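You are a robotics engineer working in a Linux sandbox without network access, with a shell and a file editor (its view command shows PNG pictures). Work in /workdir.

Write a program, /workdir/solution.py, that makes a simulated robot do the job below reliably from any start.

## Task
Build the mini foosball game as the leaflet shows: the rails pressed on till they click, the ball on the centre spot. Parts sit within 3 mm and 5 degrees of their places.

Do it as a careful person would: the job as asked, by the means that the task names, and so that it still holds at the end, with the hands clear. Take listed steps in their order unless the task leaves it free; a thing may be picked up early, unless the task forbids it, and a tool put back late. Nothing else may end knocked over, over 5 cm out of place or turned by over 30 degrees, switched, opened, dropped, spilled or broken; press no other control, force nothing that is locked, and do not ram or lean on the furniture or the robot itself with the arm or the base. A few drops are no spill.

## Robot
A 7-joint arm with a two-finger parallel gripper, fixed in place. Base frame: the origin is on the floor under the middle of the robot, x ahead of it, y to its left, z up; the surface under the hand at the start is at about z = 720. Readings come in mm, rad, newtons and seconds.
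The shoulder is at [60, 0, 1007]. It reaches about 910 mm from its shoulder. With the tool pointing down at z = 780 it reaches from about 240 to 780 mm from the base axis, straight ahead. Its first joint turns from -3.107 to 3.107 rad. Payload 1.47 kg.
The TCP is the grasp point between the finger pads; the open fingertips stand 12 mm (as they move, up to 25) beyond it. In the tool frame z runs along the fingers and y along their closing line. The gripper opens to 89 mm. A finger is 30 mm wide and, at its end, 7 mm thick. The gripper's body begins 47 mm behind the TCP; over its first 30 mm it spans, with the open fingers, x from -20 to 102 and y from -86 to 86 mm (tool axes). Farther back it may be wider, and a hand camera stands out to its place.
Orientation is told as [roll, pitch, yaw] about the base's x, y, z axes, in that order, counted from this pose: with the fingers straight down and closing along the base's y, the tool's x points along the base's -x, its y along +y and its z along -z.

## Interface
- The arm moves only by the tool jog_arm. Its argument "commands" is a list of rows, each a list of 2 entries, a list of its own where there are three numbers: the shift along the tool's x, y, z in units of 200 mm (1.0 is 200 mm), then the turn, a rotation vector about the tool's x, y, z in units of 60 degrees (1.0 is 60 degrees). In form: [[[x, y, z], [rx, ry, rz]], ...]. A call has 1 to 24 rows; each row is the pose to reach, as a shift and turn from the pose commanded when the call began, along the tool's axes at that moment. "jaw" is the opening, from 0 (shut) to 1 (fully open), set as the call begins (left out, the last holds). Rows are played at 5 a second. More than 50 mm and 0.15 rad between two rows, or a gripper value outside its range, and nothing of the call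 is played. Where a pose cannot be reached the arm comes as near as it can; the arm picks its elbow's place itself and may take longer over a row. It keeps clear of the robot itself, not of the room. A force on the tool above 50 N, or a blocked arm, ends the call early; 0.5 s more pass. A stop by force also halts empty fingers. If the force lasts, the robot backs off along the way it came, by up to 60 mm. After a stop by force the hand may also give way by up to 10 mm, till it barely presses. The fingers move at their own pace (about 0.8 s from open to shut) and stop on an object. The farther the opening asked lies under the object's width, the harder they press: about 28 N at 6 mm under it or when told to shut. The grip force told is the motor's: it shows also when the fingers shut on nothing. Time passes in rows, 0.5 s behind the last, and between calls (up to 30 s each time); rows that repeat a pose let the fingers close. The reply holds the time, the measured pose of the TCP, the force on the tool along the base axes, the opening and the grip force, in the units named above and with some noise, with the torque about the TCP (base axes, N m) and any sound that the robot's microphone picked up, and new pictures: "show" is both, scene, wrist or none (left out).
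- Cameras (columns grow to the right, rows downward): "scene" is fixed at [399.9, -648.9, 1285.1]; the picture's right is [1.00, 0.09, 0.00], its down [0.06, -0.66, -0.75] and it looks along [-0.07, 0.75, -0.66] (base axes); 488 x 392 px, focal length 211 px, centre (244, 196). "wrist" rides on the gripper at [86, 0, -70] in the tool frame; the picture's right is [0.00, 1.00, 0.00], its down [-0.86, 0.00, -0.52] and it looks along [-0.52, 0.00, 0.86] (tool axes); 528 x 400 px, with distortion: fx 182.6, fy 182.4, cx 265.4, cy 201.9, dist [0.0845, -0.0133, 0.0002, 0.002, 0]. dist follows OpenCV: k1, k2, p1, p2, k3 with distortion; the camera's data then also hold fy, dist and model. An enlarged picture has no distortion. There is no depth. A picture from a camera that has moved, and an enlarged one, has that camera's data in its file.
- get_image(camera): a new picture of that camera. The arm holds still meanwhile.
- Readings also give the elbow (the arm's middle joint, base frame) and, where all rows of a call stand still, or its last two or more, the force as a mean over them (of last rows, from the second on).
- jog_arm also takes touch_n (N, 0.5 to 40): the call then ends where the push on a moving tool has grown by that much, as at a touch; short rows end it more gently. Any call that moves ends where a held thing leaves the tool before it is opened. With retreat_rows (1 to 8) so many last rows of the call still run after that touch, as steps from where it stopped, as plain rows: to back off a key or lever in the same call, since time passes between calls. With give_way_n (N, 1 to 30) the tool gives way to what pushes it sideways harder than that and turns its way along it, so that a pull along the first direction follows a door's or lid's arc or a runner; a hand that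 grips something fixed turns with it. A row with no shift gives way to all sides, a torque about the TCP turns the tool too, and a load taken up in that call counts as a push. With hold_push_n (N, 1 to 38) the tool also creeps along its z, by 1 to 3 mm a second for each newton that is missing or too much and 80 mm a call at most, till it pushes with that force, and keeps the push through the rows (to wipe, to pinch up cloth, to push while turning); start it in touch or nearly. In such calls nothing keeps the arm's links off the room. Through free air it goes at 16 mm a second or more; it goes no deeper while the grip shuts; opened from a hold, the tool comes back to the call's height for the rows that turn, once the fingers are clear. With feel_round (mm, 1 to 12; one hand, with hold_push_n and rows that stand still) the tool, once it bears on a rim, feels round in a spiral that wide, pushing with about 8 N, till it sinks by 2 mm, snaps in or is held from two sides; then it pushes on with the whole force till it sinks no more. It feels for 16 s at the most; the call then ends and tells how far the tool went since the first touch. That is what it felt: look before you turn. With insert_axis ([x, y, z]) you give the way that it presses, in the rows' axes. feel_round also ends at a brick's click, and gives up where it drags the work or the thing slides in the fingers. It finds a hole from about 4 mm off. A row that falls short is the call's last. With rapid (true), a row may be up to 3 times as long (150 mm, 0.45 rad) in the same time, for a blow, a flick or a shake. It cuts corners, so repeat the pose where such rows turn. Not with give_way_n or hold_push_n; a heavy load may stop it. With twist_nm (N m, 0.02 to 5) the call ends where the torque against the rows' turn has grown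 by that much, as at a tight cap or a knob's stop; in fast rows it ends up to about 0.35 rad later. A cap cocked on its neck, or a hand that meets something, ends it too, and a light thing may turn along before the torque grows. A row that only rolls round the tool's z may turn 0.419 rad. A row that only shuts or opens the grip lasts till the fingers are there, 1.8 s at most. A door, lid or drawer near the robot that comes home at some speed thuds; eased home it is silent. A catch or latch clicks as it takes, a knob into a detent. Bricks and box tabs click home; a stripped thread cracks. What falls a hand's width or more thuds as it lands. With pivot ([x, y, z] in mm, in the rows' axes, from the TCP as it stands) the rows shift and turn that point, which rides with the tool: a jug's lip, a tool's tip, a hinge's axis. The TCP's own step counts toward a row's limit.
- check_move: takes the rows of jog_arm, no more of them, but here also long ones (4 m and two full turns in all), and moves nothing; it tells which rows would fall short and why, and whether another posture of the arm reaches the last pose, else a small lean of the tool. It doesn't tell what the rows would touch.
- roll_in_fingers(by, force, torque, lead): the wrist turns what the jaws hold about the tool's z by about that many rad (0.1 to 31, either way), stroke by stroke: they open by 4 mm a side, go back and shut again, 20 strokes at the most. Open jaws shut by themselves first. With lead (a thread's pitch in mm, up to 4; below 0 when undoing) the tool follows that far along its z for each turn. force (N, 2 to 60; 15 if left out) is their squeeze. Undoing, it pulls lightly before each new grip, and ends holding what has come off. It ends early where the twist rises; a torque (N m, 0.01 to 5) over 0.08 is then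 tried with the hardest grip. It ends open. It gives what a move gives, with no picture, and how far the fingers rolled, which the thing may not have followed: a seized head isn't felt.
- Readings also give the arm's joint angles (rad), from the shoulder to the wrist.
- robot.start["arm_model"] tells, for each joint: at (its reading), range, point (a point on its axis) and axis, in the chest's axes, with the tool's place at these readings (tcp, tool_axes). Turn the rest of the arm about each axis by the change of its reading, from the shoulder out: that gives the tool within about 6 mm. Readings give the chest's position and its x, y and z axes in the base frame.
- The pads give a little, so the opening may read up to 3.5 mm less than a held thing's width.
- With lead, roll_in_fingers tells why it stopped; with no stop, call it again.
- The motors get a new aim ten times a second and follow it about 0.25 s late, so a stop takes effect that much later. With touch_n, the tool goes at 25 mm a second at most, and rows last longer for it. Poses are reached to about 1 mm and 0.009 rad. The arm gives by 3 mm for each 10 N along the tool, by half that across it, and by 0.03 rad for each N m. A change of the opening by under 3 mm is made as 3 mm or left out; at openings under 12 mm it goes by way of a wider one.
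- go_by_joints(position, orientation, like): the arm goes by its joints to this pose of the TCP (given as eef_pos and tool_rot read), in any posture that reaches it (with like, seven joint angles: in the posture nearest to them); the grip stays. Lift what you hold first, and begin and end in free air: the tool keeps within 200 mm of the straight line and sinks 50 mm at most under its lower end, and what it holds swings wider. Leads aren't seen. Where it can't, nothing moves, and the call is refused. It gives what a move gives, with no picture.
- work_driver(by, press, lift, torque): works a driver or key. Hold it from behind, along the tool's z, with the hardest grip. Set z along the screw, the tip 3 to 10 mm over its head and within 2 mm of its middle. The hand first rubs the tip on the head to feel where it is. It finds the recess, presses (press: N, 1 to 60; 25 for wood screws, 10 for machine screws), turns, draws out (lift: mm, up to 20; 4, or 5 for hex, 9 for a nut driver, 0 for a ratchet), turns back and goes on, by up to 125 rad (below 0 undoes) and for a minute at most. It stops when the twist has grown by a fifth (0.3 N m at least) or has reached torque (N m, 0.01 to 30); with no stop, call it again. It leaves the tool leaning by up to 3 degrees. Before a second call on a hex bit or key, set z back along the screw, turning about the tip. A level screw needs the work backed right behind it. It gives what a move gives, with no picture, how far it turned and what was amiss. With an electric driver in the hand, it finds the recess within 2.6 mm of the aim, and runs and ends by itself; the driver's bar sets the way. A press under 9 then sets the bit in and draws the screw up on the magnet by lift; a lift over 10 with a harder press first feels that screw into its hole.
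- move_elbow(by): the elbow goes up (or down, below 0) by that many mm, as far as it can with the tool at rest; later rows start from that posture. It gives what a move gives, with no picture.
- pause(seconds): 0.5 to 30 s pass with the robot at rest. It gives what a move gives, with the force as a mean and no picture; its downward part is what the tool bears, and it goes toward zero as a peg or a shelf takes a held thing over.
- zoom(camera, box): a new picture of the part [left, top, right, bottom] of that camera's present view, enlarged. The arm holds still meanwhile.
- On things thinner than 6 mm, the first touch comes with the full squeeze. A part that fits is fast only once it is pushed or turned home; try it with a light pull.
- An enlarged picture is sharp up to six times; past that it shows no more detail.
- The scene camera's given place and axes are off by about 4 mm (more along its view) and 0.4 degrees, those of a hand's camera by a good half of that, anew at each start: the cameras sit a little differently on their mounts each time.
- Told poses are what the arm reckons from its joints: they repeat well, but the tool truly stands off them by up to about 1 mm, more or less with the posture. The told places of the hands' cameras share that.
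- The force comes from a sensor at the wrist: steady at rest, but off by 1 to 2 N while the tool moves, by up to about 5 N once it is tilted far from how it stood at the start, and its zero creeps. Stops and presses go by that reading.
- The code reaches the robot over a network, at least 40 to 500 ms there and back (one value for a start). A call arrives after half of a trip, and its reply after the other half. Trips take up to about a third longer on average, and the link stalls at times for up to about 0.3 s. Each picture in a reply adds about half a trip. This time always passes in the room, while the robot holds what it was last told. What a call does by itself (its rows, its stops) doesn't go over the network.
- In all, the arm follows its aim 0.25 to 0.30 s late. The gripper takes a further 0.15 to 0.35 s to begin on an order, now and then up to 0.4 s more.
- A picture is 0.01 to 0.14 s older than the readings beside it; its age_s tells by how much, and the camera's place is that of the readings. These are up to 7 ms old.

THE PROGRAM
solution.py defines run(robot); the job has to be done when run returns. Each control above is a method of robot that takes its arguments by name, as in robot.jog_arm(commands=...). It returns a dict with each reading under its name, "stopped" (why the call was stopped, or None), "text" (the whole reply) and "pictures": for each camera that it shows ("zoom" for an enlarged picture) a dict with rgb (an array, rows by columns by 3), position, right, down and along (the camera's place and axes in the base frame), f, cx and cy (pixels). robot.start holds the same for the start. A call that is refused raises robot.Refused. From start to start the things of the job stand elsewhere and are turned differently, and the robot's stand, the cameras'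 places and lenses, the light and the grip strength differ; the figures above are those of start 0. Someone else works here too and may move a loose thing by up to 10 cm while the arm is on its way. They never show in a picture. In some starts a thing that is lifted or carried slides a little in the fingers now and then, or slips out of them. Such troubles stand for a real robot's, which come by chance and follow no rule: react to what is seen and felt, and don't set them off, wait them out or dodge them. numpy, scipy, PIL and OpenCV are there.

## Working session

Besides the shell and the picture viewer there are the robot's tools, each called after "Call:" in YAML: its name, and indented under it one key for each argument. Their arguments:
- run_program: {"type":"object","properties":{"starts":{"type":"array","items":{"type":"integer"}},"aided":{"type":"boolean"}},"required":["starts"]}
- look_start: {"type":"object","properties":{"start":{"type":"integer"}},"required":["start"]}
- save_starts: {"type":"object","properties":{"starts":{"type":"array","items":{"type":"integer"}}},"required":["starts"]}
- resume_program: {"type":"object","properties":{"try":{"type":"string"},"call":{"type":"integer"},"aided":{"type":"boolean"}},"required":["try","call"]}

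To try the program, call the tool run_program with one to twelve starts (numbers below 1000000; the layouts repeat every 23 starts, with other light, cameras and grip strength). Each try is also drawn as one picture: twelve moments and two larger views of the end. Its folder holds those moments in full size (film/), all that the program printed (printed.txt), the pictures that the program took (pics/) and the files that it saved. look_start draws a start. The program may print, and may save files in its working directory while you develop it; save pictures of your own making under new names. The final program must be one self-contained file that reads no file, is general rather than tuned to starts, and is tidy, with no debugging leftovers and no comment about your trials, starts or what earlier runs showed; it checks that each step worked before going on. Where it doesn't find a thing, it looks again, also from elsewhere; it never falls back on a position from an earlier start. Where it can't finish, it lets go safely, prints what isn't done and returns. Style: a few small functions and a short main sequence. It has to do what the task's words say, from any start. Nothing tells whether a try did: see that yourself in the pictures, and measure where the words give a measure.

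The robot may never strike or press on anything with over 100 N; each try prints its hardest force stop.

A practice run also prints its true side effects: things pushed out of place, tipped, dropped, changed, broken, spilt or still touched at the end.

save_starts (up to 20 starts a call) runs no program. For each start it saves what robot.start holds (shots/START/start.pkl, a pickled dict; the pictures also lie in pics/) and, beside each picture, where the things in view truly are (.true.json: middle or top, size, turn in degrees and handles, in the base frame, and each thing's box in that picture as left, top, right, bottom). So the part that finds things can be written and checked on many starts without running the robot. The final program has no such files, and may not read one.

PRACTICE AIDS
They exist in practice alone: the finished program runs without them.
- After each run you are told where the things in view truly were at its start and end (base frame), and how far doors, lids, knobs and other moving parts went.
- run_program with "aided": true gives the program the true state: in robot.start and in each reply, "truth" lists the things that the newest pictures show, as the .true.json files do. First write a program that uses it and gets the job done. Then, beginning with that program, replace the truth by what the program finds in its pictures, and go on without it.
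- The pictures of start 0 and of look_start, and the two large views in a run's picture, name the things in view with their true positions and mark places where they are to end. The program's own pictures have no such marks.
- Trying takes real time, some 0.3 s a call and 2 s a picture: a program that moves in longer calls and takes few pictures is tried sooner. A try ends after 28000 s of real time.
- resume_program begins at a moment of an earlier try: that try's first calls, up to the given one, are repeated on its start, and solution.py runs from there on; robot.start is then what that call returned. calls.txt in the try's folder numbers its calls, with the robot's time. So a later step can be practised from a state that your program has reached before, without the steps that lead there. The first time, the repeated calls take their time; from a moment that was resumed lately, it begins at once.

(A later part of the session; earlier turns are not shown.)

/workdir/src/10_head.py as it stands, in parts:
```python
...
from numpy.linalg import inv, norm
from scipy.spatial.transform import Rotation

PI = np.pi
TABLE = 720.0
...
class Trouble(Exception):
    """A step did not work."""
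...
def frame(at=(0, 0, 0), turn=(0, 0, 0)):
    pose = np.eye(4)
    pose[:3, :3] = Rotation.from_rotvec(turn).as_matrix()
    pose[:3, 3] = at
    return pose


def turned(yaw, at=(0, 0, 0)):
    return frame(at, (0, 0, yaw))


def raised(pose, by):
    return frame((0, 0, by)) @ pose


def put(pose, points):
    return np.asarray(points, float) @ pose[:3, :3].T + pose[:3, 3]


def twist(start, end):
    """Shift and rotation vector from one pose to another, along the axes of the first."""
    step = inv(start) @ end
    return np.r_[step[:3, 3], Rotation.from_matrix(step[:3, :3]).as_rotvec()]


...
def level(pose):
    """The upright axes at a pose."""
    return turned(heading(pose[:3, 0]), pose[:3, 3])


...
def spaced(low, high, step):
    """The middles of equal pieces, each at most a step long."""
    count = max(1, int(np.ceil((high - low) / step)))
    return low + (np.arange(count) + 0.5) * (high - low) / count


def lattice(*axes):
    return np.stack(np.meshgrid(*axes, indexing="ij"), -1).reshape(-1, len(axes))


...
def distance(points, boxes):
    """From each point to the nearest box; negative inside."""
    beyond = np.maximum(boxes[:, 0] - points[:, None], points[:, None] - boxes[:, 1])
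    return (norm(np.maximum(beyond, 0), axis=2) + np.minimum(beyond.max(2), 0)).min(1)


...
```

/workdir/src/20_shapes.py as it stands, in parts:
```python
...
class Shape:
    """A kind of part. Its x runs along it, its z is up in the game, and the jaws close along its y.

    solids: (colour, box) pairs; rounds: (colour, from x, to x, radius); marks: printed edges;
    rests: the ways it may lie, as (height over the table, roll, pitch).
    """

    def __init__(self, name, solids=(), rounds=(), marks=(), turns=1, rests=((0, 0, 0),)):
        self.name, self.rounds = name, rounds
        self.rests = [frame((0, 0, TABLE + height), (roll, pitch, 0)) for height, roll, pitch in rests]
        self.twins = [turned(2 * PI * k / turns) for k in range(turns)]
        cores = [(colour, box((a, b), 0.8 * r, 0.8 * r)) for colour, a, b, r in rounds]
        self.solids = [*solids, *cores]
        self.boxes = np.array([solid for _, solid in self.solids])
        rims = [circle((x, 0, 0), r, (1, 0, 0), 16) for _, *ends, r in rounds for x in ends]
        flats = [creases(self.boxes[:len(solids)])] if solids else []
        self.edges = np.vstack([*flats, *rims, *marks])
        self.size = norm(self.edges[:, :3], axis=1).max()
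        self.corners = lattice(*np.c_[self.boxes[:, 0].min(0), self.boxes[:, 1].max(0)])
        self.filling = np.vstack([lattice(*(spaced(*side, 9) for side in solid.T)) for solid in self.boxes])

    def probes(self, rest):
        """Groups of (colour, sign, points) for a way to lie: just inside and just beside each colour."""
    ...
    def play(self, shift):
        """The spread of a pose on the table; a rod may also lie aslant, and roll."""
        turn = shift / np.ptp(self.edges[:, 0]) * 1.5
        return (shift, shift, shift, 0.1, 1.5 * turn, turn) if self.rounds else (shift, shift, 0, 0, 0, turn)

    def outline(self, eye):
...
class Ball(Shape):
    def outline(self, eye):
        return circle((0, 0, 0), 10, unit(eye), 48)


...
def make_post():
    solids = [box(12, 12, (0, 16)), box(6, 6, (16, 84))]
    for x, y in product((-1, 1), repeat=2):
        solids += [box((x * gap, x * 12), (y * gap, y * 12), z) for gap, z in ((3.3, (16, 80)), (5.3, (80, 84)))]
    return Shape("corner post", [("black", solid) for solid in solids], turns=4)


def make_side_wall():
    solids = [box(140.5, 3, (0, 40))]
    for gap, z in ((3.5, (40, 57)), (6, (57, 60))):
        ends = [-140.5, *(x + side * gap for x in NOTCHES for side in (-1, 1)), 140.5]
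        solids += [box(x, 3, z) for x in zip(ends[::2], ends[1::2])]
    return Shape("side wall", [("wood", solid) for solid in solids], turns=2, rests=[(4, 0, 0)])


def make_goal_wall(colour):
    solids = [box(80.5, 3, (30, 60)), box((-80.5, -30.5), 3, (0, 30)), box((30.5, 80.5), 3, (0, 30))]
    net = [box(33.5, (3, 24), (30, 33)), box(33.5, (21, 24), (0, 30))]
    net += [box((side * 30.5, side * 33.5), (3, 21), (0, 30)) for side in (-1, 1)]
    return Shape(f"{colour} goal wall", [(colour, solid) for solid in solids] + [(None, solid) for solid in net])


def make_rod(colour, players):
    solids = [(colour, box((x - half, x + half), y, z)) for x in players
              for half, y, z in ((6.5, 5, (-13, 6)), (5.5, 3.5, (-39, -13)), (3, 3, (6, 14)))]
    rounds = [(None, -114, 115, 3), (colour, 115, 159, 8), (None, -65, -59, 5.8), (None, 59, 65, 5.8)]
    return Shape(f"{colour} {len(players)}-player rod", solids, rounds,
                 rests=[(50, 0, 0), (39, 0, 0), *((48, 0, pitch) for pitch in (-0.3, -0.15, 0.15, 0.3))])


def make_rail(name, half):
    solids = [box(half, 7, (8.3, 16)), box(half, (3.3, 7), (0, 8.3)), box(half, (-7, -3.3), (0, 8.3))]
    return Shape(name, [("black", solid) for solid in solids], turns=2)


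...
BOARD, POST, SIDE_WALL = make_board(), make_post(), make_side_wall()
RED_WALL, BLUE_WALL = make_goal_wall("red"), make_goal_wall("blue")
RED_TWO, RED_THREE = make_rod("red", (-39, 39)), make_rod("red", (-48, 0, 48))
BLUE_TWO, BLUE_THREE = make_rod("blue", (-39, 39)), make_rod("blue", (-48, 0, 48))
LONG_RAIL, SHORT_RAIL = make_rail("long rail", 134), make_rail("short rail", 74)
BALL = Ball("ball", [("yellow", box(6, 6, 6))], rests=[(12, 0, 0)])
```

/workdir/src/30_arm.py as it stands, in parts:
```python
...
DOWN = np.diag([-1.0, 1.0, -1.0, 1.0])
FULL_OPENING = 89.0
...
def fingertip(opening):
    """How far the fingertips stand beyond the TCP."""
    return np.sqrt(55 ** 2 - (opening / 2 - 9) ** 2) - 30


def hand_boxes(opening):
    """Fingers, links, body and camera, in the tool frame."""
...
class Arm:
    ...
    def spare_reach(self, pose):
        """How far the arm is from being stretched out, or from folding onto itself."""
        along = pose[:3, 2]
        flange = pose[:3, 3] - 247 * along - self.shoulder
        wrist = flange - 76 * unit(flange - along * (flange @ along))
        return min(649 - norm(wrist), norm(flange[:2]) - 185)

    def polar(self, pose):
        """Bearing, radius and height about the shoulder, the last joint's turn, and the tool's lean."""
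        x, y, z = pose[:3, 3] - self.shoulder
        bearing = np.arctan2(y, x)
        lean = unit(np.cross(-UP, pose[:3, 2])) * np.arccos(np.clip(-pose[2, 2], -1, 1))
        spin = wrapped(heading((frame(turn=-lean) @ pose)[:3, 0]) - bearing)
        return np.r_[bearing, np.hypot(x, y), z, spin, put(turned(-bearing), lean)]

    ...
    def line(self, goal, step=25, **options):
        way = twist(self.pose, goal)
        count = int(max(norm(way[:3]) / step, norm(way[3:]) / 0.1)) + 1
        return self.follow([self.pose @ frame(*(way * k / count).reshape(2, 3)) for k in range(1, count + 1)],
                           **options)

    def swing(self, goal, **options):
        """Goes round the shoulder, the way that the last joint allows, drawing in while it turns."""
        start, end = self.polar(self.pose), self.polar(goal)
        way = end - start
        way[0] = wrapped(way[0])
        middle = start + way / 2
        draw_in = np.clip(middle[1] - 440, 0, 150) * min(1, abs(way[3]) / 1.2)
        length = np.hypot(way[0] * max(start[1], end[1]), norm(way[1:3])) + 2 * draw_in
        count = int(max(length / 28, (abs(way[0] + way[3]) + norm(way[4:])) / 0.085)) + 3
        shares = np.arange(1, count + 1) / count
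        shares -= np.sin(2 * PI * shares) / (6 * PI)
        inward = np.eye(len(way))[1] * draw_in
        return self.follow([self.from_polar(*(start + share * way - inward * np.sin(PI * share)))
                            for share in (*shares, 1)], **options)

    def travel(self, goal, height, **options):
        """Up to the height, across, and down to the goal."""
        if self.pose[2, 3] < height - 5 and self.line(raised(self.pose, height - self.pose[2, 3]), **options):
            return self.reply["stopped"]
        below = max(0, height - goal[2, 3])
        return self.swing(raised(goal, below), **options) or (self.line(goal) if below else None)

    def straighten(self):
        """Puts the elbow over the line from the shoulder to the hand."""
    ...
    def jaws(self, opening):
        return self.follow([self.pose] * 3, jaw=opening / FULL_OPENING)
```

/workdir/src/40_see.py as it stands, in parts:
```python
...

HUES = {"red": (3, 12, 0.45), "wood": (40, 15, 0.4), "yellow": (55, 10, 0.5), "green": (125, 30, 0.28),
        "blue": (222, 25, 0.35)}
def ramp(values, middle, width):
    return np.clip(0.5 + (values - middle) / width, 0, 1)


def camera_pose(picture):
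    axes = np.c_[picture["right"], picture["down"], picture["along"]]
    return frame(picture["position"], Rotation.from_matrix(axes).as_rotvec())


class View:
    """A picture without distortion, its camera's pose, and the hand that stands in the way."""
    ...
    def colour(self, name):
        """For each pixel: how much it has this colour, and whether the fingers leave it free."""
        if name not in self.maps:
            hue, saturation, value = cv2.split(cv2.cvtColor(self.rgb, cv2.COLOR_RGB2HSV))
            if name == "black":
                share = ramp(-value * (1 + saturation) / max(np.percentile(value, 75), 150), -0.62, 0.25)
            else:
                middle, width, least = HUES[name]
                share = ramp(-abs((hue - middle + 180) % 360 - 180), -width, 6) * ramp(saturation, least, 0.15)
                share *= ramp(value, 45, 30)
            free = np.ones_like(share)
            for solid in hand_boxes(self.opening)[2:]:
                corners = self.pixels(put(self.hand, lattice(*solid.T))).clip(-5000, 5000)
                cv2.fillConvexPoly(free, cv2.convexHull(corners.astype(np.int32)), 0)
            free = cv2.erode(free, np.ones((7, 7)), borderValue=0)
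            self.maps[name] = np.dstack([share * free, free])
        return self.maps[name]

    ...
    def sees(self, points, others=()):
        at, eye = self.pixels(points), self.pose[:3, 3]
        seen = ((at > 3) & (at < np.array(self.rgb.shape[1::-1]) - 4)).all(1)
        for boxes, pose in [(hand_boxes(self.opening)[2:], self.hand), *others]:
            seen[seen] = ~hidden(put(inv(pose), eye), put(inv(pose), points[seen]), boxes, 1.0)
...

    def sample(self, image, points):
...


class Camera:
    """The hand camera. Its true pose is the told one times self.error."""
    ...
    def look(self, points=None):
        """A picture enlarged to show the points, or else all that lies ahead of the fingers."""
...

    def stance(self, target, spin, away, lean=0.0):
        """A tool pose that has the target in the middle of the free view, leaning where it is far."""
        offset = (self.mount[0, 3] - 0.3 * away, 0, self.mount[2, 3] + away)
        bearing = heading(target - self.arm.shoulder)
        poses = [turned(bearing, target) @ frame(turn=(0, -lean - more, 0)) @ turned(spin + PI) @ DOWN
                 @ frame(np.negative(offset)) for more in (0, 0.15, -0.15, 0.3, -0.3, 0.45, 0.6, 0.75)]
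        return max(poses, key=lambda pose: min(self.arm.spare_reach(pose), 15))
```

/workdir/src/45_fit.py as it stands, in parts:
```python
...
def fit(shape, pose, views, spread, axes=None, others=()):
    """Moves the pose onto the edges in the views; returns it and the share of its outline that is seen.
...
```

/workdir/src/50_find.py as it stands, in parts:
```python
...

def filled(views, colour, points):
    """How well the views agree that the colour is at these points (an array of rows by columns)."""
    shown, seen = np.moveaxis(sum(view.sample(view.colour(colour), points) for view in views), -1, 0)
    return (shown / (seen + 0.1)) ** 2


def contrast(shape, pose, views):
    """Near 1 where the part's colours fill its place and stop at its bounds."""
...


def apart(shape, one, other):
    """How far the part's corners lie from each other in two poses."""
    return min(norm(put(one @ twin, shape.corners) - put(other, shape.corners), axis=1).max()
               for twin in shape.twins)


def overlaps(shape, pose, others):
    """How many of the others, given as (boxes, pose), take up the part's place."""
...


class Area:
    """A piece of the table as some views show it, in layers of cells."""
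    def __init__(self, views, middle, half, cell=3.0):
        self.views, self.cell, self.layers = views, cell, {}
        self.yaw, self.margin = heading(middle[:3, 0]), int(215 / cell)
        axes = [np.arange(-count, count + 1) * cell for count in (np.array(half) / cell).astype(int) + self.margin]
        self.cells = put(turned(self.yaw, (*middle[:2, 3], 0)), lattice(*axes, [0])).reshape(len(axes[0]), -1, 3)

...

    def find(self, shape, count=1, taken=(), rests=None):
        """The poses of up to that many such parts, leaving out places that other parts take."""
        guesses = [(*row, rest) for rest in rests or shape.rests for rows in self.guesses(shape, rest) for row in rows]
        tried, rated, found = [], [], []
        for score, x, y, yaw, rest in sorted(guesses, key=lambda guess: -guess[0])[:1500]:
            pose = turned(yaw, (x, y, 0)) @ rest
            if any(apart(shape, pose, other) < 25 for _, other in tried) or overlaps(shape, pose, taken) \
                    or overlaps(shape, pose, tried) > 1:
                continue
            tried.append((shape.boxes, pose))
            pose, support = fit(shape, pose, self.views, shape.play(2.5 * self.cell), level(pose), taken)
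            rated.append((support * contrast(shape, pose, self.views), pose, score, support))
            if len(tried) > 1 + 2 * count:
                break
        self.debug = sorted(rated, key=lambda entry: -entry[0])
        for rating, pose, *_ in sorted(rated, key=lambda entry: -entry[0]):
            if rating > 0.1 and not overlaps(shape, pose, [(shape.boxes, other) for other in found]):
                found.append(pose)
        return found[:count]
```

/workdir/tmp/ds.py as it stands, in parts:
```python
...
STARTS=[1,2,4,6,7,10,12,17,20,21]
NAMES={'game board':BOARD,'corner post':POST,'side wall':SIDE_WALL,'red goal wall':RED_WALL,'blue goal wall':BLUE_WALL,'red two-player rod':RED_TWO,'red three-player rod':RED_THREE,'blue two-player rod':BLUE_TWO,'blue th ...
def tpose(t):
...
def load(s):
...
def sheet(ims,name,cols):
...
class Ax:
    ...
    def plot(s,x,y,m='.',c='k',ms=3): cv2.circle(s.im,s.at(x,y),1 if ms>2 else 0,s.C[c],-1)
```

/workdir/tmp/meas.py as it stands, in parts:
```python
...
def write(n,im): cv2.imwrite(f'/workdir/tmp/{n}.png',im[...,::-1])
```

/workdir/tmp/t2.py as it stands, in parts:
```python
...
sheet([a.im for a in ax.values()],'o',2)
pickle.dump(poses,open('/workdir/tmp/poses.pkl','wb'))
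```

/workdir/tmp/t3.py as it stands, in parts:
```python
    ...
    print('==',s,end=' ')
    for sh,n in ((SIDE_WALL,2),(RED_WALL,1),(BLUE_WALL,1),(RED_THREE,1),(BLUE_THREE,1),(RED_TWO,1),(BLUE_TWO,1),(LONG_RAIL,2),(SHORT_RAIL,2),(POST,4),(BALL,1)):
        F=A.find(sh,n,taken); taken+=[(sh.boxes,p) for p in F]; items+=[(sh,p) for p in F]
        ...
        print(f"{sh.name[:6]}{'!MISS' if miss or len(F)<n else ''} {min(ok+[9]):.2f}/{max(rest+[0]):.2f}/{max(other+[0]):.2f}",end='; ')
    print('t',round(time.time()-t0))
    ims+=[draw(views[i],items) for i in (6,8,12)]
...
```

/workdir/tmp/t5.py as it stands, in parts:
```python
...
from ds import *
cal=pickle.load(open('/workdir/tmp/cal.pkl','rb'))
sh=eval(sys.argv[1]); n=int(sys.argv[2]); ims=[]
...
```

View /workdir/tmp/o.png

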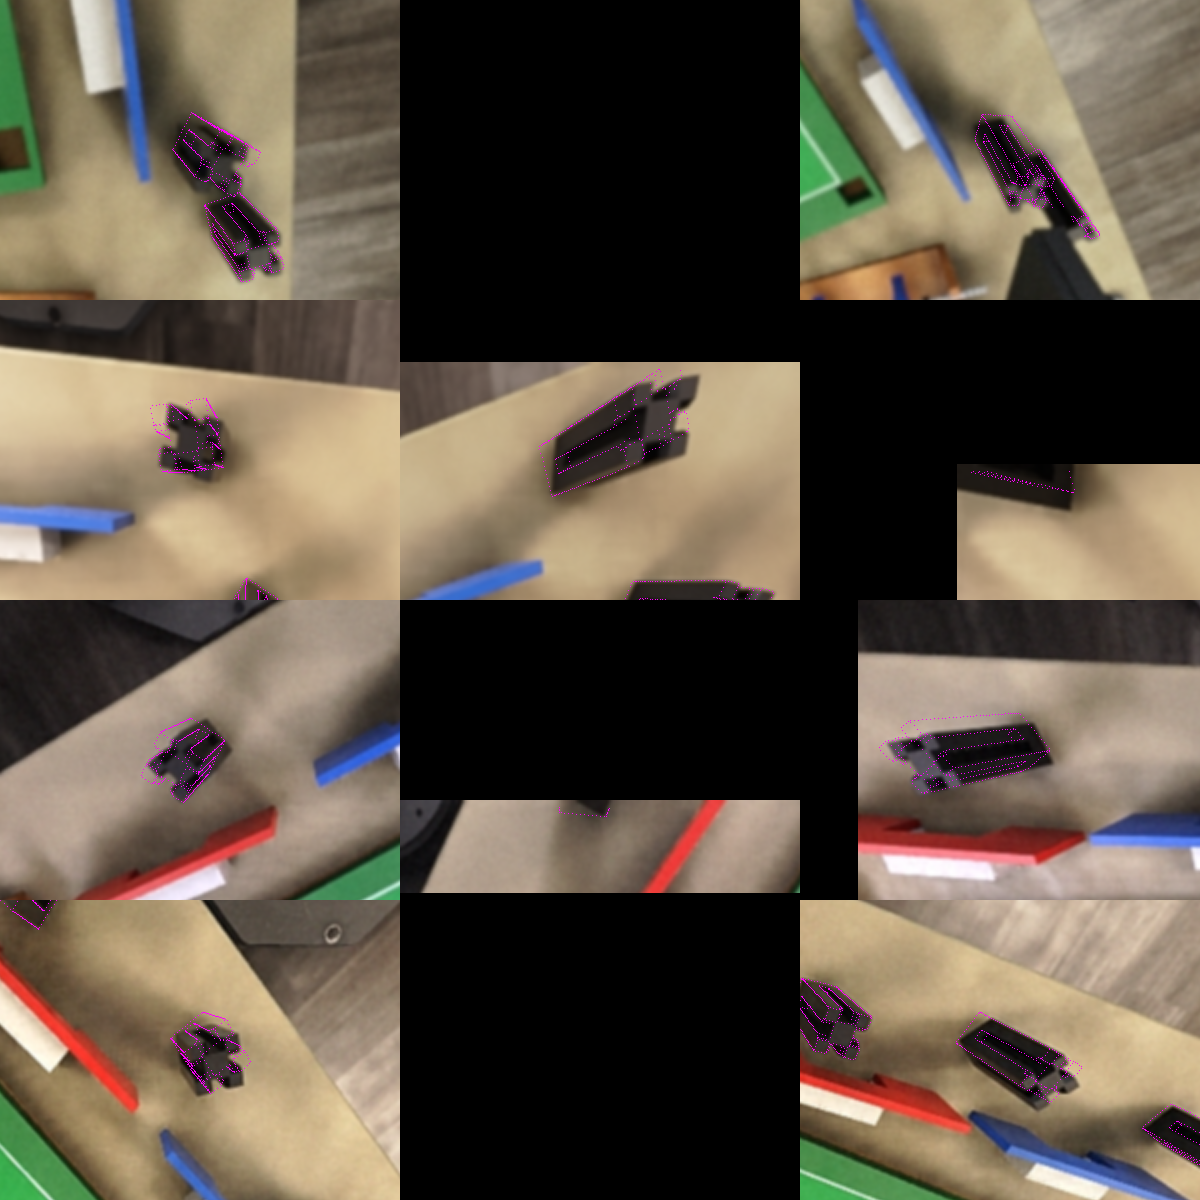

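```bash
cd /workdir && python3 - <<'EOF'
p='/workdir/src/20_shapes.py'; s=open(p).read()
s=s.replace('''    rests: the ways it may lie, as (height over the table, roll, pitch).''','''    turns: in how many turns it is the same; alike: further turns in which its colours look the same;
    rests: the ways it may lie, as (height over the table, roll, pitch).''')
s=s.replace("turns=1, rests=","turns=1, alike=(), rests=")
s=s.replace('''        self.twins = [''','''        self.alike = [turned(angle) for angle in (0, *alike)]
        self.twins = [''')
s=s.replace("turns=4)","turns=4, alike=(PI / 8, PI / 4, -PI / 8))")
s=s.replace("[(None, solid) for solid in net])","[(None, solid) for solid in net],\n                 alike=[PI])")
s=s.replace("turn = shift / np.ptp(self.edges[:, 0]) * 1.5","turn = min(0.25, 1.5 * shift / np.ptp(self.edges[:, 0]))")
open(p,'w').write(s)
p='/workdir/src/50_find.py'; s=open(p).read()
s=s.replace('''def apart(''','''def measure(shape, pose, views, shift, others=()):
    """Fits a part at rest that may be off by the shift; returns how sure that is, and its pose."""
    fits = [fit(shape, pose @ turn, views, shape.play(shift), level(pose), others) for turn in shape.alike]
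    pose, support = max(fits, key=lambda result: result[1])
    return support * contrast(shape, pose, views), pose


def apart(''')
s=s.replace('''            pose, support = fit(shape, pose, self.views, shape.play(2.5 * self.cell), level(pose), taken)
            rated.append((support * contrast(shape, pose, self.views), pose, score, support))
''','''            rated.append((*measure(shape, pose, self.views, 2.5 * self.cell, taken), score, 0))
''')
open(p,'w').write(s)
EOF
export OMP_NUM_THREADS=1; python3 tmp/t5.py POST 4 2 4 6 7 20 21; python3 tmp/t5.py SIDE_WALL 2 1 2 4 12 17 20
```

```text
2 *0.41(0.81,0.00,d1) *0.35(0.68,0.00,d1) *0.29(0.61,0.00,d1) *0.27(0.57,0.00,d1) 0.12(0.32,0.00,d456) 0.10(0.33,0.00,d430)
4 *0.45(0.76,0.00,d1) *0.38(0.68,0.00,d1) *0.36(0.68,0.00,d2) *0.36(0.64,0.00,d1) 0.07(0.39,0.00,d485) 0.07(0.33,0.00,d498)
6 *0.44(0.72,0.00,d1) *0.43(0.71,0.00,d1) *0.34(0.63,0.00,d1) *0.25(0.51,0.00,d0) 0.11(0.43,0.00,d700) 0.10(0.41,0.00,d655)
7 *0.36(0.62,0.00,d3) *0.35(0.59,0.00,d3) *0.27(0.52,0.00,d2) *0.22(0.44,0.00,d2) 0.09(0.32,0.00,d430) 0.09(0.39,0.00,d485)
20 *0.45(0.73,0.00,d2) *0.41(0.72,0.00,d1) *0.35(0.70,0.00,d2) *0.35(0.62,0.00,d1) 0.07(0.33,0.00,d485) 0.06(0.50,0.00,d458)
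21 *0.51(0.76,0.00,d2) *0.45(0.67,0.00,d2) *0.43(0.70,0.00,d2) *0.41(0.63,0.00,d3) 0.09(0.34,0.00,d475) 0.09(0.34,0.00,d471)
1 *0.25(0.45,0.00,d2) *0.12(0.26,0.00,d2) 0.06(0.26,0.00,d37) 0.05(0.23,0.00,d47)
2 *0.27(0.51,0.00,d1) 0.08(0.35,0.00,d14) 0.06(0.30,0.00,d45) 0.06(0.30,0.00,d8)
   true 0.52 0.14
4 *0.31(0.53,0.00,d1) 0.09(0.27,0.00,d37) 0.06(0.28,0.00,d46) 0.05(0.25,0.00,d44)
   true 0.53 0.08
12 *0.20(0.39,0.00,d1) 0.06(0.25,0.00,d456) 0.04(0.24,0.00,d483) 0.04(0.23,0.00,d696)
   true 0.6 0.06
17 *0.25(0.38,0.00,d3) 0.10(0.27,0.00,d39) 0.05(0.24,0.00,d660) 0.04(0.30,0.00,d8)
   true 0.65 -0.0
20 *0.17(0.32,0.00,d1) 0.09(0.28,0.00,d776) 0.06(0.29,0.00,d533) 0.05(0.27,0.00,d626)
   true 0.55 0.03
```

```bash
cd /workdir && cat > tmp/t6.py <<'EOF'
import sys,time; sys.path.insert(0,'/workdir/tmp')
from ds import *
cal=pickle.load(open('/workdir/tmp/cal.pkl','rb')); poses=pickle.load(open('/workdir/tmp/poses.pkl','rb'))
ax=[Ax((10,70),(0,1),10,.1),Ax((10,70),(0,260),10,25),Ax((0,1),(0,260),.1,25)]
for s in STARTS:
    d,cam,views,T=load(s); X,B=cal[s]
    for v in views: v.pose=v.pose@X
    W=[p for n,p in poses[s] if n=='side wall']; oth=[(SIDE_WALL.boxes-[[-1.2]*3,[1.2]*3],p) for p in W]
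    mid=W[0].copy(); mid[:3,3]=(W[0][:3,3]+W[1][:3,3])/2
    for v in views[5:15]:
        hsv=cv2.cvtColor(v.rgb,cv2.COLOR_RGB2HSV)
        xs=(-125,-70,0,70,125)
        G=[('b',np.vstack([put(w,[(x,0,60) for x in xs]) for w in W])),('orange',np.vstack([put(w,[(x,y,z) for x in xs for y in(-3,3) for z in(25,50)]) for w in W])),('k',put(mid,[(x,y,z) for x in xs for y,z in ((0,0),(-10,0),(10,0))])),('m',put(B,[(x,y,-24) for x in(-120,-60,0,60,120,-330,330,-420,420) for y in (-125,125)]))]
        for c,P in G:
            P=P[v.sees(P,oth)]
            if len(P):
              for h,sa,va in v.sample(hsv,P[None])[0]: ax[0].plot(h,sa,c=c,ms=2); ax[1].plot(h,va,c=c,ms=2); ax[2].plot(sa,va,c=c,ms=2)
sheet([cv2.erode(a.im,np.ones((2,2))) for a in ax],'o',3)
EOF
python3 tmp/t6.py
```

```text
(no output)
```

View /workdir/tmp/o.png

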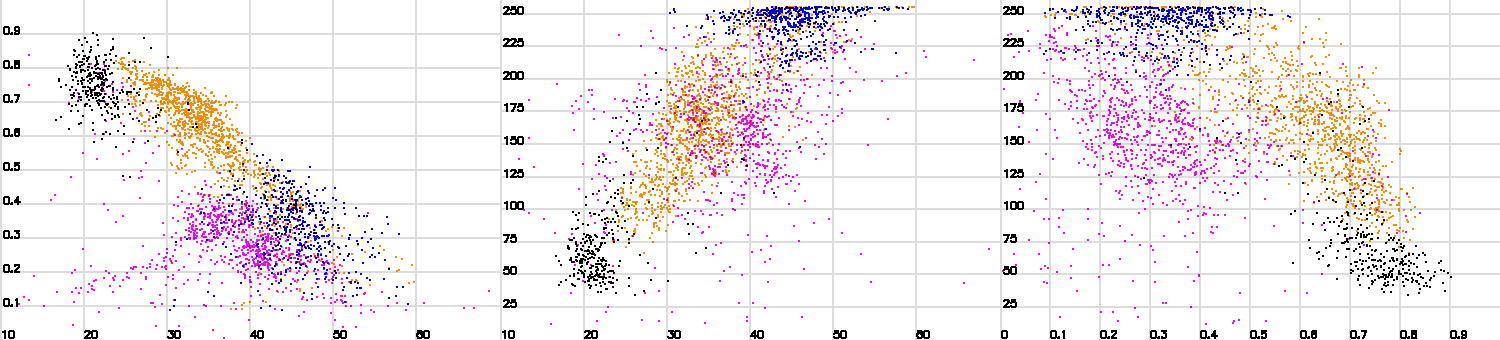

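```bash
cd /workdir && python3 - <<'EOF'
p='/workdir/src/40_see.py'; s=open(p).read()
s=s.replace('"wood": (40, 15, 0.4)','"wood": (43, 18, 1.15)')
s=s.replace('''                share = ramp(-abs((hue - middle + 180) % 360 - 180), -width, 6) * ramp(saturation, least, 0.15)
''','''                strength = saturation + value / 255 if name == "wood" else saturation
                share = ramp(-abs((hue - middle + 180) % 360 - 180), -width, 6) * ramp(strength, least, 0.15)
''')
open(p,'w').write(s)
EOF
export OMP_NUM_THREADS=1; (python3 tmp/t5.py SIDE_WALL 2 > tmp/a.txt & python3 tmp/t5.py LONG_RAIL 2 > tmp/b.txt; wait); cat tmp/a.txt tmp/b.txt
```

```text
1 *0.37(0.52,0.00,d2) *0.25(0.46,0.00,d2) 0.11(0.26,0.00,d41) 0.06(0.31,0.00,d49)
2 *0.28(0.53,0.00,d1) *0.24(0.51,0.00,d1) 0.12(0.33,0.00,d11) 0.06(0.32,0.00,d45)
4 *0.33(0.55,0.00,d1) *0.17(0.34,0.00,d1) 0.12(0.27,0.00,d9) 0.08(0.28,0.00,d44)
6 *0.35(0.57,0.00,d1) *0.20(0.46,0.00,d1) 0.13(0.33,0.00,d39) 0.06(0.31,0.00,d20)
7 *0.34(0.55,0.00,d2) *0.28(0.46,0.00,d3) 0.11(0.39,0.00,d44) 0.06(0.34,0.00,d48)
10 *0.34(0.47,0.00,d1) *0.25(0.38,0.00,d1) 0.07(0.31,0.00,d46) 0.07(0.31,0.00,d44)
12 *0.41(0.53,0.00,d1) *0.20(0.39,0.00,d1) 0.09(0.29,0.00,d109) 0.08(0.26,0.00,d20)
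17 *0.38(0.55,0.00,d3) *0.14(0.39,0.00,d2) 0.10(0.34,0.00,d42) 0.10(0.30,0.00,d40)
20 *0.30(0.38,0.00,d1) 0.06(0.25,0.00,d46) 0.06(0.28,0.00,d544) 0.04(0.24,0.00,d626)
   true 0.55 0.14
21 *0.44(0.61,0.00,d2) *0.36(0.50,0.00,d2) 0.14(0.36,0.00,d38) 0.12(0.36,0.00,d41)
1 *0.54(0.77,0.00,d2) *0.47(0.66,0.00,d136) 0.30(0.50,0.00,d287) 0.10(0.49,0.00,d492)
2 *0.50(0.69,0.00,d2) *0.48(0.66,0.00,d55) 0.20(0.45,0.00,d87) 0.18(0.42,0.00,d88)
4 *0.32(0.53,0.00,d62) *0.22(0.40,0.00,d1) 0.13(0.41,0.00,d141) 0.12(0.41,0.00,d166)
6 *0.42(0.64,0.00,d2) *0.28(0.47,0.00,d2) 0.27(0.51,0.00,d187) 0.18(0.48,0.00,d141)
7 *0.51(0.66,0.00,d60) *0.33(0.49,0.00,d3) 0.26(0.52,0.00,d211) 0.25(0.51,0.00,d248)
10 *0.68(0.80,0.00,d114) *0.35(0.53,0.00,d1) 0.22(0.45,0.00,d81) 0.21(0.50,0.00,d177)
12 *0.60(0.75,0.00,d134) *0.43(0.67,0.00,d2) 0.24(0.50,0.00,d89) 0.20(0.48,0.00,d181)
17 *0.45(0.68,0.00,d80) *0.23(0.49,0.00,d234) 0.20(0.43,0.00,d182) 0.10(0.42,0.00,d298)
   true 0.6 0.31
20 *0.59(0.76,0.00,d1) *0.32(0.55,0.00,d1) 0.27(0.46,0.00,d56) 0.21(0.51,0.00,d352)
21 *0.59(0.75,0.00,d75) *0.28(0.44,0.00,d3) 0.27(0.45,0.00,d195) 0.10(0.46,0.00,d391)
```

```bash
cd /workdir && python3 - <<'EOF'
p='/workdir/src/40_see.py'; s=open(p).read()
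s=s.replace('''-0.62, 0.25)
''','''-0.62, 0.25)
                share *= ramp(-value * saturation, -32, 14)
''')
open(p,'w').write(s)
p='/workdir/src/50_find.py'; s=open(p).read()
a=s.index("def filled("); b=s.index("def measure(")
s=s[:a]+'''def filled(views, colour, points, others=()):
    """How well the views agree that the colour is at these points (an array of rows by columns)."""
    samples = (view.sample(view.colour(colour), points) * (view.sees(points[0], others)[:, None] if others else 1)
               for view in views)
    shown, seen = np.moveaxis(sum(samples), -1, 0)
    return (shown / (seen + 0.1)) ** 2


def contrast(shape, pose, views, others=()):
    """Near 1 where the part's colours fill its place and stop at its bounds."""
    return 2 * np.mean([sign * filled(views, colour, put(pose, points)[None], others).mean()
                        for colour, sign, points in shape.probes(inv(level(pose)) @ pose)])


'''+s[b:]
s=s.replace("contrast(shape, pose, views), pose","contrast(shape, pose, views, others), pose")
a=s.index("    def find(")
s=s[:a]+'''    def find(self, shape, count=1, taken=(), least=0.12):
        """The poses of up to that many such parts, leaving out places that other parts take."""
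        if shape not in self.ranked:
            guesses = [(*row, rest) for rest in shape.rests for rows in self.guesses(shape, rest) for row in rows]
            self.ranked[shape] = sorted(guesses, key=lambda guess: -guess[0])[:1500]
        tried, rated, found = [], [], []
        for score, x, y, yaw, rest in self.ranked[shape]:
            pose = turned(yaw, (x, y, 0)) @ rest
            if len(tried) > 1 + 2 * count:
                break
            if any(apart(shape, pose, other) < 25 for _, other in tried) or overlaps(shape, pose, taken) \\
                    or overlaps(shape, pose, tried) > 1:
                continue
            tried.append((shape.boxes, pose))
            rated.append((*measure(shape, pose, self.views, 2.5 * self.cell, taken), score, 0))
        self.debug = sorted(rated, key=lambda entry: -entry[0])
        for rating, pose, *_ in sorted(rated, key=lambda entry: -entry[0]):
            if rating > least and not overlaps(shape, pose, [(shape.boxes, other) for other in found]):
                found.append(pose)
        return found[:count]
'''
s=s.replace("self.views, self.cell, self.layers = views, cell, {}","self.views, self.cell, self.layers, self.ranked = views, cell, {}, {}")
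open(p,'w').write(s)
s=open('/workdir/tmp/t3.py').read()
a=s.index("    for sh,n in"); b=s.index("    print('t'")
s=s[:a]+'''    L=((SIDE_WALL,2),(RED_WALL,1),(BLUE_WALL,1),(RED_THREE,1),(BLUE_THREE,1),(RED_TWO,1),(BLUE_TWO,1),(LONG_RAIL,2),(SHORT_RAIL,2),(POST,4),(BALL,1))
    for least in (.3,.12):
      for sh,n in L:
        n-=sum(a is sh for a,_ in items)
        if not n: continue
        F=A.find(sh,n,taken,least); taken+=[(sh.boxes,p) for p in F]; items+=[(sh,p) for p in F]
        ok=[r for r,p,*_ in A.debug if any(p is f for f in F)]
        other=[r for r,p,*_ in A.debug if not overlaps(sh,p,[(sh.boxes,f) for f in F])]
        if least<.2: print(f"{sh.name[:6]} {min(ok+[9]):.2f}/{max(other+[0]):.2f}",end='; ')
    for sh,n in L:
        F=[p for a,p in items if a is sh]
        tr=[t for t in T if t['name'] in NAMES and NAMES[t['name']] is sh]
        miss=[t for t in tr if not any(apart(sh,p,tpose(t))<8 or (sh is BALL and norm(p[:3,3]-t['centre'])<5) for p in F)]
        if miss or len(F)<n: print('MISS',sh.name,len(F),[t['tilt'] for t in miss],np.degrees(np.arcsin([p[2,0] for p in F])).round(),end='; ')
'''+s[b:]
open('/workdir/tmp/t3.py','w').write(s)
EOF
export OMP_NUM_THREADS=1; (python3 tmp/t3.py 1 2 4 6 7 > tmp/a.txt &  python3 tmp/t3.py 10 12 17 20 21 > tmp/b.txt; wait); cat tmp/a.txt tmp/b.txt
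```

```text
== 1 side w 0.26/0.05; corner 0.21/0.14; t 36
== 2 side w 0.24/0.06; corner 0.29/0.08; t 36
== 4 side w 0.19/0.02; blue 2 0.28/0.07; long r 0.47/0.07; MISS blue 2-player rod 1 [18] [-18.]; t 31
== 6 side w 0.21/0.03; corner 0.28/0.10; t 31
== 7 side w 0.30/0.02; corner 0.21/0.08; t 33
== 10 side w 0.26/0.06; t 32
== 12 side w 0.20/0.03; t 30
== 17 side w 0.14/0.05; long r 9.00/0.08; MISS long rail 1 [0] [0.]; t 31
== 20 side w 0.30/0.07; MISS side wall 1 [0] [0.]; MISS red 3-player rod 1 [10] [-8.]; t 29
== 21 t 28
```

```bash
cd /workdir
python3 - <<'EOF'
p='/workdir/src/20_shapes.py'; s=open(p).read()
s=s.replace('''    rests: the ways it may lie, as (height over the table, roll, pitch).''','''    rests: the ways it may lie, as (height over the table, roll, pitch); width: between the jaws;
    holds: where the fingertips may take it, as (x, z); entry: how high over its place it meets its guides.''')
s=s.replace("rests=((0, 0, 0),)):\n        self.name, self.rounds = name, rounds","rests=((0, 0, 0),),\n                 width=6, holds=(), entry=68):\n        self.name, self.rounds, self.width, self.holds, self.entry = name, rounds, width, holds, entry")
s=s.replace("alike=(PI / 8, PI / 4, -PI / 8))","alike=(PI / 8, PI / 4, -PI / 8),\n                 width=24, holds=[(0, 52)], entry=16)")
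s=s.replace("rests=[(4, 0, 0)])","rests=[(4, 0, 0)],\n                 holds=[(0, 34), (70, 34), (-70, 34)])")
s=s.replace("alike=[PI])","alike=[PI], holds=[(0, 37)])")
s=s.replace('''-player rod", solids, rounds,
''','''-player rod", solids, rounds, width=10, entry=22,
                 holds=[(np.clip(x, -42, 42), -12) for x in sorted(players, key=lambda x: abs(x - 20))],
''')
s=s.replace('''[("black", solid) for solid in solids], turns=2)''','''[("black", solid) for solid in solids], turns=2, width=14, entry=16,
                 holds=[(max(0, half - 92), 3)])''')
s=s.replace("rests=[(12, 0, 0)])","rests=[(12, 0, 0)], turns=12, width=20, holds=[(0, -3.5)], entry=8)")
s+='''
STEPS = [(shape, turned(yaw, at)) for shape, yaw, at in [
    *((POST, 0, (x, y, -16)) for x, y in product((-147, 147), (-87, 87))),
    (SIDE_WALL, 0, (0, -87, 0)), (SIDE_WALL, 0, (0, 87, 0)),
    (RED_WALL, PI / 2, (-147, 0, 0)), (BLUE_WALL, -PI / 2, (147, 0, 0)),
    (RED_TWO, -PI / 2, (-105, 0, 43)), (RED_THREE, -PI / 2, (35, 0, 43)),
    (BLUE_THREE, PI / 2, (-35, 0, 43)), (BLUE_TWO, PI / 2, (105, 0, 43)),
    (LONG_RAIL, 0, (0, -87, 52)), (LONG_RAIL, 0, (0, 87, 52)),
    (SHORT_RAIL, PI / 2, (-147, 0, 52)), (SHORT_RAIL, PI / 2, (147, 0, 52)),
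    (BALL, 0, (0, 0, 10.3))]]


'''
s=s.replace("entry=8)\n\n\n\nSTEPS","entry=8)\n\nSTEPS")
open(p,'w').write(s)

p='/workdir/src/30_arm.py'; s=open(p).read()
s=s.replace('''    def swing(''','''    def settle(self, goal, within=0.25):
        """Corrects what is left between the pose asked for and the pose reached."""
        for _ in range(4):
            error = twist(self.pose, goal)
            if norm(error[:3]) + 60 * norm(error[3:]) > within:
                self.line(goal)

    def swing(''')
open(p,'w').write(s)

p='/workdir/src/40_see.py'; s=open(p).read()
s=s.replace('''    def stance(''','''    def scene(self):
        picture = self.arm.robot.get_image(camera="scene")["pictures"]["scene"]
        return View(picture, camera_pose(picture), self.arm.pose, self.arm.opening)

    def stance(''')
open(p,'w').write(s)
EOF
cat > src/60_world.py <<'EOF'
# ---------------------------------------------------------------- where things are

CLEAR = 832.0


class World:
    """The board, the parts that are built in (placed on the board) and the loose ones (placed in the room)."""

    def __init__(self, robot):
        self.arm = Arm(robot)
        self.camera = Camera(self.arm)
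        self.board, self.built, self.loose = None, [], []

    def things(self):
        return [(BOARD, self.board), *((shape, self.board @ place) for shape, place in self.built), *self.loose]

    def solids(self):
        return [(shape.boxes, pose) for shape, pose in self.things()]

    def bench(self):
        """Axes under the board's middle, with y away from the robot."""
        away = self.board[:3, 1] @ (self.board[:3, 3] - self.arm.shoulder)
        return self.board @ turned(PI * (away < 0), (0, 0, -24))

    def view_of(self, target, spin, away, lean=0.0):
        self.arm.travel(self.camera.stance(np.array(target), spin, away, lean), CLEAR + 60)
        return self.camera.look()

    def find_board(self):
        """Looks where the scene camera suggests, and then all along the robot's front."""
        room = Area([self.camera.scene()], frame(self.arm.shoulder), (750, 750), 8.0)
        hints = np.vstack([*room.guesses(BOARD, BOARD.rests[0])])
        bearing = self.arm.polar(self.arm.pose)[0]
        spots = [*hints[np.argsort(-hints[:, 0])[:1], 1:3],
                 *(put(turned(bearing + turn, self.arm.shoulder), (520, 0, 0))[:2] for turn in (0, 0.5, -0.5, 1, -1))]
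        for x, y in spots:
            view = self.view_of((x, y, TABLE), 0, 380)
            for self.board in Area([view], frame((x, y, 0)), (220, 220), 5.0).find(BOARD, least=0.2):
                return
        raise Trouble("the board was not found")

    def calibrate(self):
        """Finds how the camera truly sits on the hand, from the board seen in several directions."""
        marks, seen = BOARD.edges[::10, :3], []
        for spin, away, lean in ((0, 200, 0.3), (1.2, 230, 0), (2.5, 230, 0.15), (0, 260, -0.2), (-1.5, 230, 0)):
            view = self.view_of(self.board[:3, 3], spin, away, lean)
            pose = fit(BOARD, self.board, [view], (16, 16, 0, 0, 0, 0.05))[0]
            pose, support = fit(BOARD, pose, [view], (2, 2, 8, 0.015, 0.015, 0.01))
            if support > 0.45:
                shown = marks[view.sees(put(pose, marks))]
                seen.append((view, shown, view.pixels(put(pose, shown))))

        def misses(values):
            error, board = frame(values[:3], values[3:6]), self.board @ turned(values[9], values[6:9])
            pixels = [view.pixels(put(view.pose @ inv(view.pose @ error) @ board, shown)) - at
                      for view, shown, at in seen]
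            return np.r_[0.3 * np.vstack(pixels).ravel(), values[:3] / 3, values[3:6] / 0.007, values[8] / 0.5]

        if len(seen) < 4:
            raise Trouble("the board was not seen well enough")
        values = least_squares(misses, np.zeros(10), x_scale="jac", loss="soft_l1").x
        self.camera.error = self.camera.error @ frame(values[:3], values[3:6])
        self.board = self.board @ turned(values[9], values[6:9])

    def track_board(self, view, held=()):
        """Measures the board anew in a close view."""
        others = [*self.solids()[1:], *held]
        pose, support = fit(BOARD, self.board, [view], (4, 4, 1.5, 0, 0, 0.02), others=others)
        if support < 0.4:
            raise Trouble("the board is not where it was")
        self.board = pose

    def survey(self):
        """Looks over the whole bench from both sides and lists the loose parts."""
        bench, views = self.bench(), []
        for spin, y, order in ((0, -50, 1), (2.6, -130, -1)):
            views += [self.view_of(put(bench, (x, y, 0)), spin, 360) for x in np.linspace(-500, 460, 7)[::order]]
        self.loose = []
        area = Area(views, bench @ frame((0, -70, 0)), (700, 290))
        for least, shape in product((0.3, 0.12), SEARCH_ORDER):
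            missing = self.missing(shape)
            if missing:
                self.loose += [(shape, pose) for pose in area.find(shape, missing, self.solids(), least)]

    def missing(self, shape):
        return sum(kind is shape for kind, _ in STEPS) - sum(kind is shape for kind, _ in self.things())

    def search_near(self, shape, spot):
        """Looks for a part that has left its spot, first round about, then everywhere."""
        bench = self.bench()
        views = [self.view_of((*(spot[:2] + shift * bench[:2, 0]), TABLE), spin, 330)
                 for spin, shift in ((0, -70), (0, 70), (1.3, 0), (2.6, 70), (2.6, -70))]
        area = Area(views, frame(spot), (220, 220))
        self.loose += [(shape, pose) for pose in area.find(shape, 1, self.solids(), 0.2)]


SEARCH_ORDER = (SIDE_WALL, RED_WALL, BLUE_WALL, RED_THREE, BLUE_THREE, RED_TWO, BLUE_TWO, LONG_RAIL, SHORT_RAIL,
                POST, BALL)


EOF
cat > src/70_hand.py <<'EOF'
# ---------------------------------------------------------------- choosing a grip

def grips(shape):
    """Tool poses in the part's axes, each with how little it is liked."""
    leans = (0, 0.18, -0.18, 0.36, -0.36, 0.54, -0.54)
    for (rank, (x, z)), flip, lean in product(enumerate(shape.holds), (0, PI), leans):
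        if flip == 0 and shape is LONG_RAIL:
            continue
        pad = (x, 0, z + 10 * np.cos(lean) + 15.5 * abs(np.sin(lean)))
        grip = frame(pad, (0, lean, 0)) @ turned(flip) @ DOWN @ frame((0, 0, 10 - fingertip(shape.width)))
        yield 0.7 * rank + 10 * lean ** 2, grip


def strain(arm, tool, opening, points):
    """How awkward a tool pose is: near the arm's limits, or with the hand near these points."""
    boxes, local = hand_boxes(opening), put(inv(tool), points)
    lowest = min(put(tool, lattice(*solid.T))[:, 2].min() for solid in boxes[:2]) - TABLE
    room = distance(local[norm(local, axis=1) < 190], boxes).min(initial=lowest - 10)
    spare = min(arm.spare_reach(tool), arm.spare_reach(raised(tool, 100)) + 10)
    shortfalls = np.array([(35 - spare) / 12, -spare, (abs(arm.polar(tool)[3]) - 2.4) / 0.2, 5 - room])
    return np.sum(np.maximum(shortfalls, 0) ** 2)


def obstacles(world):
    """Points on all known things, and on the leaflet's stand behind the board."""
    behind = lattice(spaced(-330, 330, 12), [0], spaced(0, 270, 12))
    behind[:, 1] = 120 + 0.45 * behind[:, 2]
    return np.vstack([put(world.bench(), behind), *(put(pose, shape.edges[:, :3]) for shape, pose in world.things())])


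def plan(world, shape, sources, goal, skip=0):
    """Chooses the part and the grip; returns its pose, the grip, and the turn it gets at the goal."""
    points, opening, plans = obstacles(world), shape.width + 12, []
    for dislike, grip in grips(shape):
        placing = [strain(world.arm, goal @ twin @ grip, opening, points) for twin in shape.twins]
        for pose, twin in product(sources, shape.twins):
            cost = dislike + min(placing) + strain(world.arm, pose @ twin @ grip, opening, points)
            plans.append((cost, pose @ twin, grip, shape.twins[np.argmin(placing)]))
    plans.sort(key=lambda entry: entry[0])
    return plans[skip % len(plans)]


# ---------------------------------------------------------------- taking and placing

def pick(world, shape, pose, grip):
    """Looks closely, grips the part and lifts it; returns its pose in the tool frame."""
    arm, camera = world.arm, world.camera
    world.loose = [(kind, other) for kind, other in world.loose if kind is not shape or apart(shape, pose, other) > 1]
    top = put(pose, shape.corners)[:, 2].max()
    for tips, shift in ((CLEAR + 25, 7), (top + 20, 3)):
        tool = pose @ grip
        hover = raised(tool, tips + 25 - tool[2, 3])
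        if shift > 3:
            arm.travel(hover, CLEAR + 50, jaw=(shape.width + 12) / FULL_OPENING)
        elif arm.line(hover, touch_n=5):
            raise Trouble("the hand met something")
        rating, seen = measure(shape, pose, [camera.look(put(pose, shape.corners))], shift, world.solids())
        if rating < 0.1:
            raise Trouble("it is not where it was")
        pose = min((seen @ twin for twin in shape.twins), key=lambda other: norm(twist(pose, other)[3:]))
    tool = pose @ grip
    arm.settle(raised(tool, arm.pose[2, 3] - tool[2, 3]), 0.6)
    if arm.line(tool, 5, touch_n=5):
        raise Trouble("the fingers met something")
    arm.settle(tool, 0.6)
    arm.jaws(max(0, shape.width - 9))
    held = inv(arm.pose) @ pose
    held[1, 3] = 0
    check_grip(arm, shape)
    arm.line(raised(arm.pose, 25), 5)
    arm.line(raised(pose, CLEAR - put(pose, shape.corners)[:, 2].min()) @ inv(held))
    check_grip(arm, shape)
    return inv(grip)


def check_grip(arm, shape):
    if not -4.5 < arm.opening - shape.width < 1.5:
        raise Trouble("it is not in the fingers")


def measure_held(world, shape, held, slide):
    """The part's pose in the tool frame, from a close view; it may have slid on the pads."""
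    check_grip(world.arm, shape)
    view = world.camera.look(put(world.arm.pose @ held, shape.corners))
    pose, support = fit(shape, view.hand @ held, [view], (slide, 0.4, slide, 0.003, slide / 60, 0.003),
                        view.hand @ frame((0, 0, 15)))
    if support < 0.25:
        raise Trouble("it is not seen in the fingers")
    return inv(view.hand) @ pose


def place(world, shape, held, spot):
    """Carries the part to its spot on the board and lowers it until it is borne."""
    arm = world.arm

    def tool(above):
        return world.board @ raised(spot, above) @ inv(held)

    arm.swing(tool(CLEAR - put(world.board @ spot, shape.corners)[:, 2].min()))
    held = measure_held(world, shape, held, 8)
    world.track_board(world.camera.look(), [(shape.boxes, arm.pose @ held)])
    for attempt in range(4):
        arm.line(tool(shape.entry + 5), 15)
        world.track_board(world.camera.look(), [(shape.boxes, arm.pose @ held)])
        held = measure_held(world, shape, held, 3)
        arm.settle(tool(shape.entry + 3))
        if not arm.line(tool(max(0, shape.entry - 8)), 1.5, touch_n=4):
            arm.line(tool(-0.5), 4, touch_n=5)
        if arm.pose[2, 3] - tool(0)[2, 3] < (9 if shape in (LONG_RAIL, SHORT_RAIL) else 2):
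            return
    raise Trouble("it does not go in")


def let_go(world, shape):
    arm = world.arm
    arm.jaws(shape.width + 10)
    arm.line(raised(arm.pose, 30), 6)
    arm.line(raised(arm.pose, max(0, CLEAR + 40 - arm.pose[2, 3])))


EOF
cat > src/90_run.py <<'EOF'
def build(world, shape, spot):
    if not any(kind is shape for kind, _ in world.loose):
        world.survey()
    sources = [pose for kind, pose in world.loose if kind is shape]
    cost, pose, grip, twin = plan(world, shape, sources, world.board @ spot)
    held = pick(world, shape, pose, grip)
    place(world, shape, held, spot @ twin)
    let_go(world, shape)
    world.built.append((shape, spot))


def run(robot):
    world = World(robot)
    world.arm.straighten()
    world.find_board()
    world.calibrate()
    world.survey()
    for shape, spot in STEPS:
        build(world, shape, spot)
EOF
sed -i 's/^from scipy.spatial.transform/from scipy.optimize import least_squares\nfrom scipy.spatial.transform/' src/10_head.py
cat > dbg/log.py <<'EOF'


# ======== debugging hooks
import time as _time, pickle as _pickle, traceback as _tb, re as _re
_L=open('log.txt','w'); _S=dict(t=0,n=0,truth=[],views=0)
def LOG(*a): print(f"[{_S['n']} {_S['t']:.0f}]",*a,file=_L,flush=True)
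def _f(v,n=1): return '('+' '.join(f'{x:.{n}f}' for x in np.ravel(v))+')'
def _tw(a,b): t=twist(a,b); return _f(t[:3],2)+_f(np.degrees(t[3:]),2)
class _Robot:
    def __init__(s,r): s.r=r; s.start=r.start
    def __getattr__(s,k):
        def call(**kw):
            r=getattr(s.r,k)(**kw); _S['n']+=1; _S['t']=r.get('t',_S['t'])
            if r.get('truth'): _S['truth']=r['truth']
            if k in('zoom','get_image'): _S['views']+=1
            elif k!='check_move':
                o={a:(round(b,2) if isinstance(b,float) else b) for a,b in kw.items() if a not in('commands','position','orientation','like')}
                extra=[l for l in r['text'].split('\n') if not _re.match(r'(t|eef_pos|tool_rot|force|wrist_torque|gripper_width|finger_force|joint angles|elbow|chest position|chest axes):',l) and l.strip()]
                LOG('  .',k,len(kw.get('commands',())),o or '',_f(r['eef_pos']),'F',_f(r['force']),'w',r['gripper_width'],'J3/7',_f(np.array(r['joint angles'])[[2,6]],2),r['stopped'] or '',' | '.join(extra)[:300])
            return r
        return call
def _wrap(name,after,owner=None):
    g=globals(); f=getattr(owner,name) if owner else g[name]
    def w(*a,**k):
        try: r=f(*a,**k)
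        except Trouble as e: LOG('TROUBLE in',name,e); raise
        after(r,*a,**k); return r
    if owner: setattr(owner,name,w)
    else: g[name]=w
_depth=[0]
def _draw(view,shape,poses,name):
    im=view.rgb.clip(0,255).astype('u1')
    for pose,col in poses:
        P=put(pose,shape.outline(put(inv(pose),view.pose[:3,3]))[:,:3]); P=P[view.sees(P)]
        for u,v in view.pixels(P): im[int(round(v)),int(round(u))]=col
    cv2.imwrite(name,im[...,::-1],[1,92])
def _fit_after(r,shape,pose,views,spread,axes=None,others=()):
    if len(views)==1:
        LOG('  fit',shape.name,_tw(pose,r[0]),round(r[1],2))
        _S['fits']=_S.get('fits',[])+[(_S['n'],shape.name,pose,r[0],spread,axes)]
        if r[1]>=_S.get(('best',_S['n']),0):
            _S[('best',_S['n'])]=r[1]; _draw(views[0],shape,[(r[0],(255,0,255))],f"v{_S['n']:04d}.jpg")
_wrap('fit',_fit_after)
_wrap('measure',lambda r,shape,pose,views,*a,**k: len(views)==1 and LOG(' measure',shape.name,round(r[0],2),_f(r[1][:3,3])))
_wrap('plan',lambda r,w,shape,*a,**k: LOG('PLAN',shape.name,round(r[0],1),_f(r[1][:3,3]),'grip',_f(r[2][:3,3]),'lean',round(float(np.degrees(np.arccos(min(1,-r[2][2,2]))))),'spin',round(w.arm.polar(r[1]@r[2])[3],2)))
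_wrap('survey',lambda r,w: LOG('SURVEY missing',[s.name for s in SEARCH_ORDER if w.missing(s)]),World)
_wrap('calibrate',lambda r,w: LOG('CAL',_tw(np.eye(4),w.camera.error),_f(w.board[:3,3])),World)
for _n in ('pick','place'): _wrap(_n,lambda r,w,shape,*a,_n=_n,**k: LOG(_n.upper(),shape.name,'done'))
_run=run
def run(robot):
    t0=_time.process_time()
    try: _run(_Robot(robot))
    except Exception: LOG(_tb.format_exc()); print(_tb.format_exc()[-400:])
    LOG('END cpu',round(_time.process_time()-t0),'views',_S['views'])
EOF
./build.sh dbg/log.py
```

```text
(no output)
```

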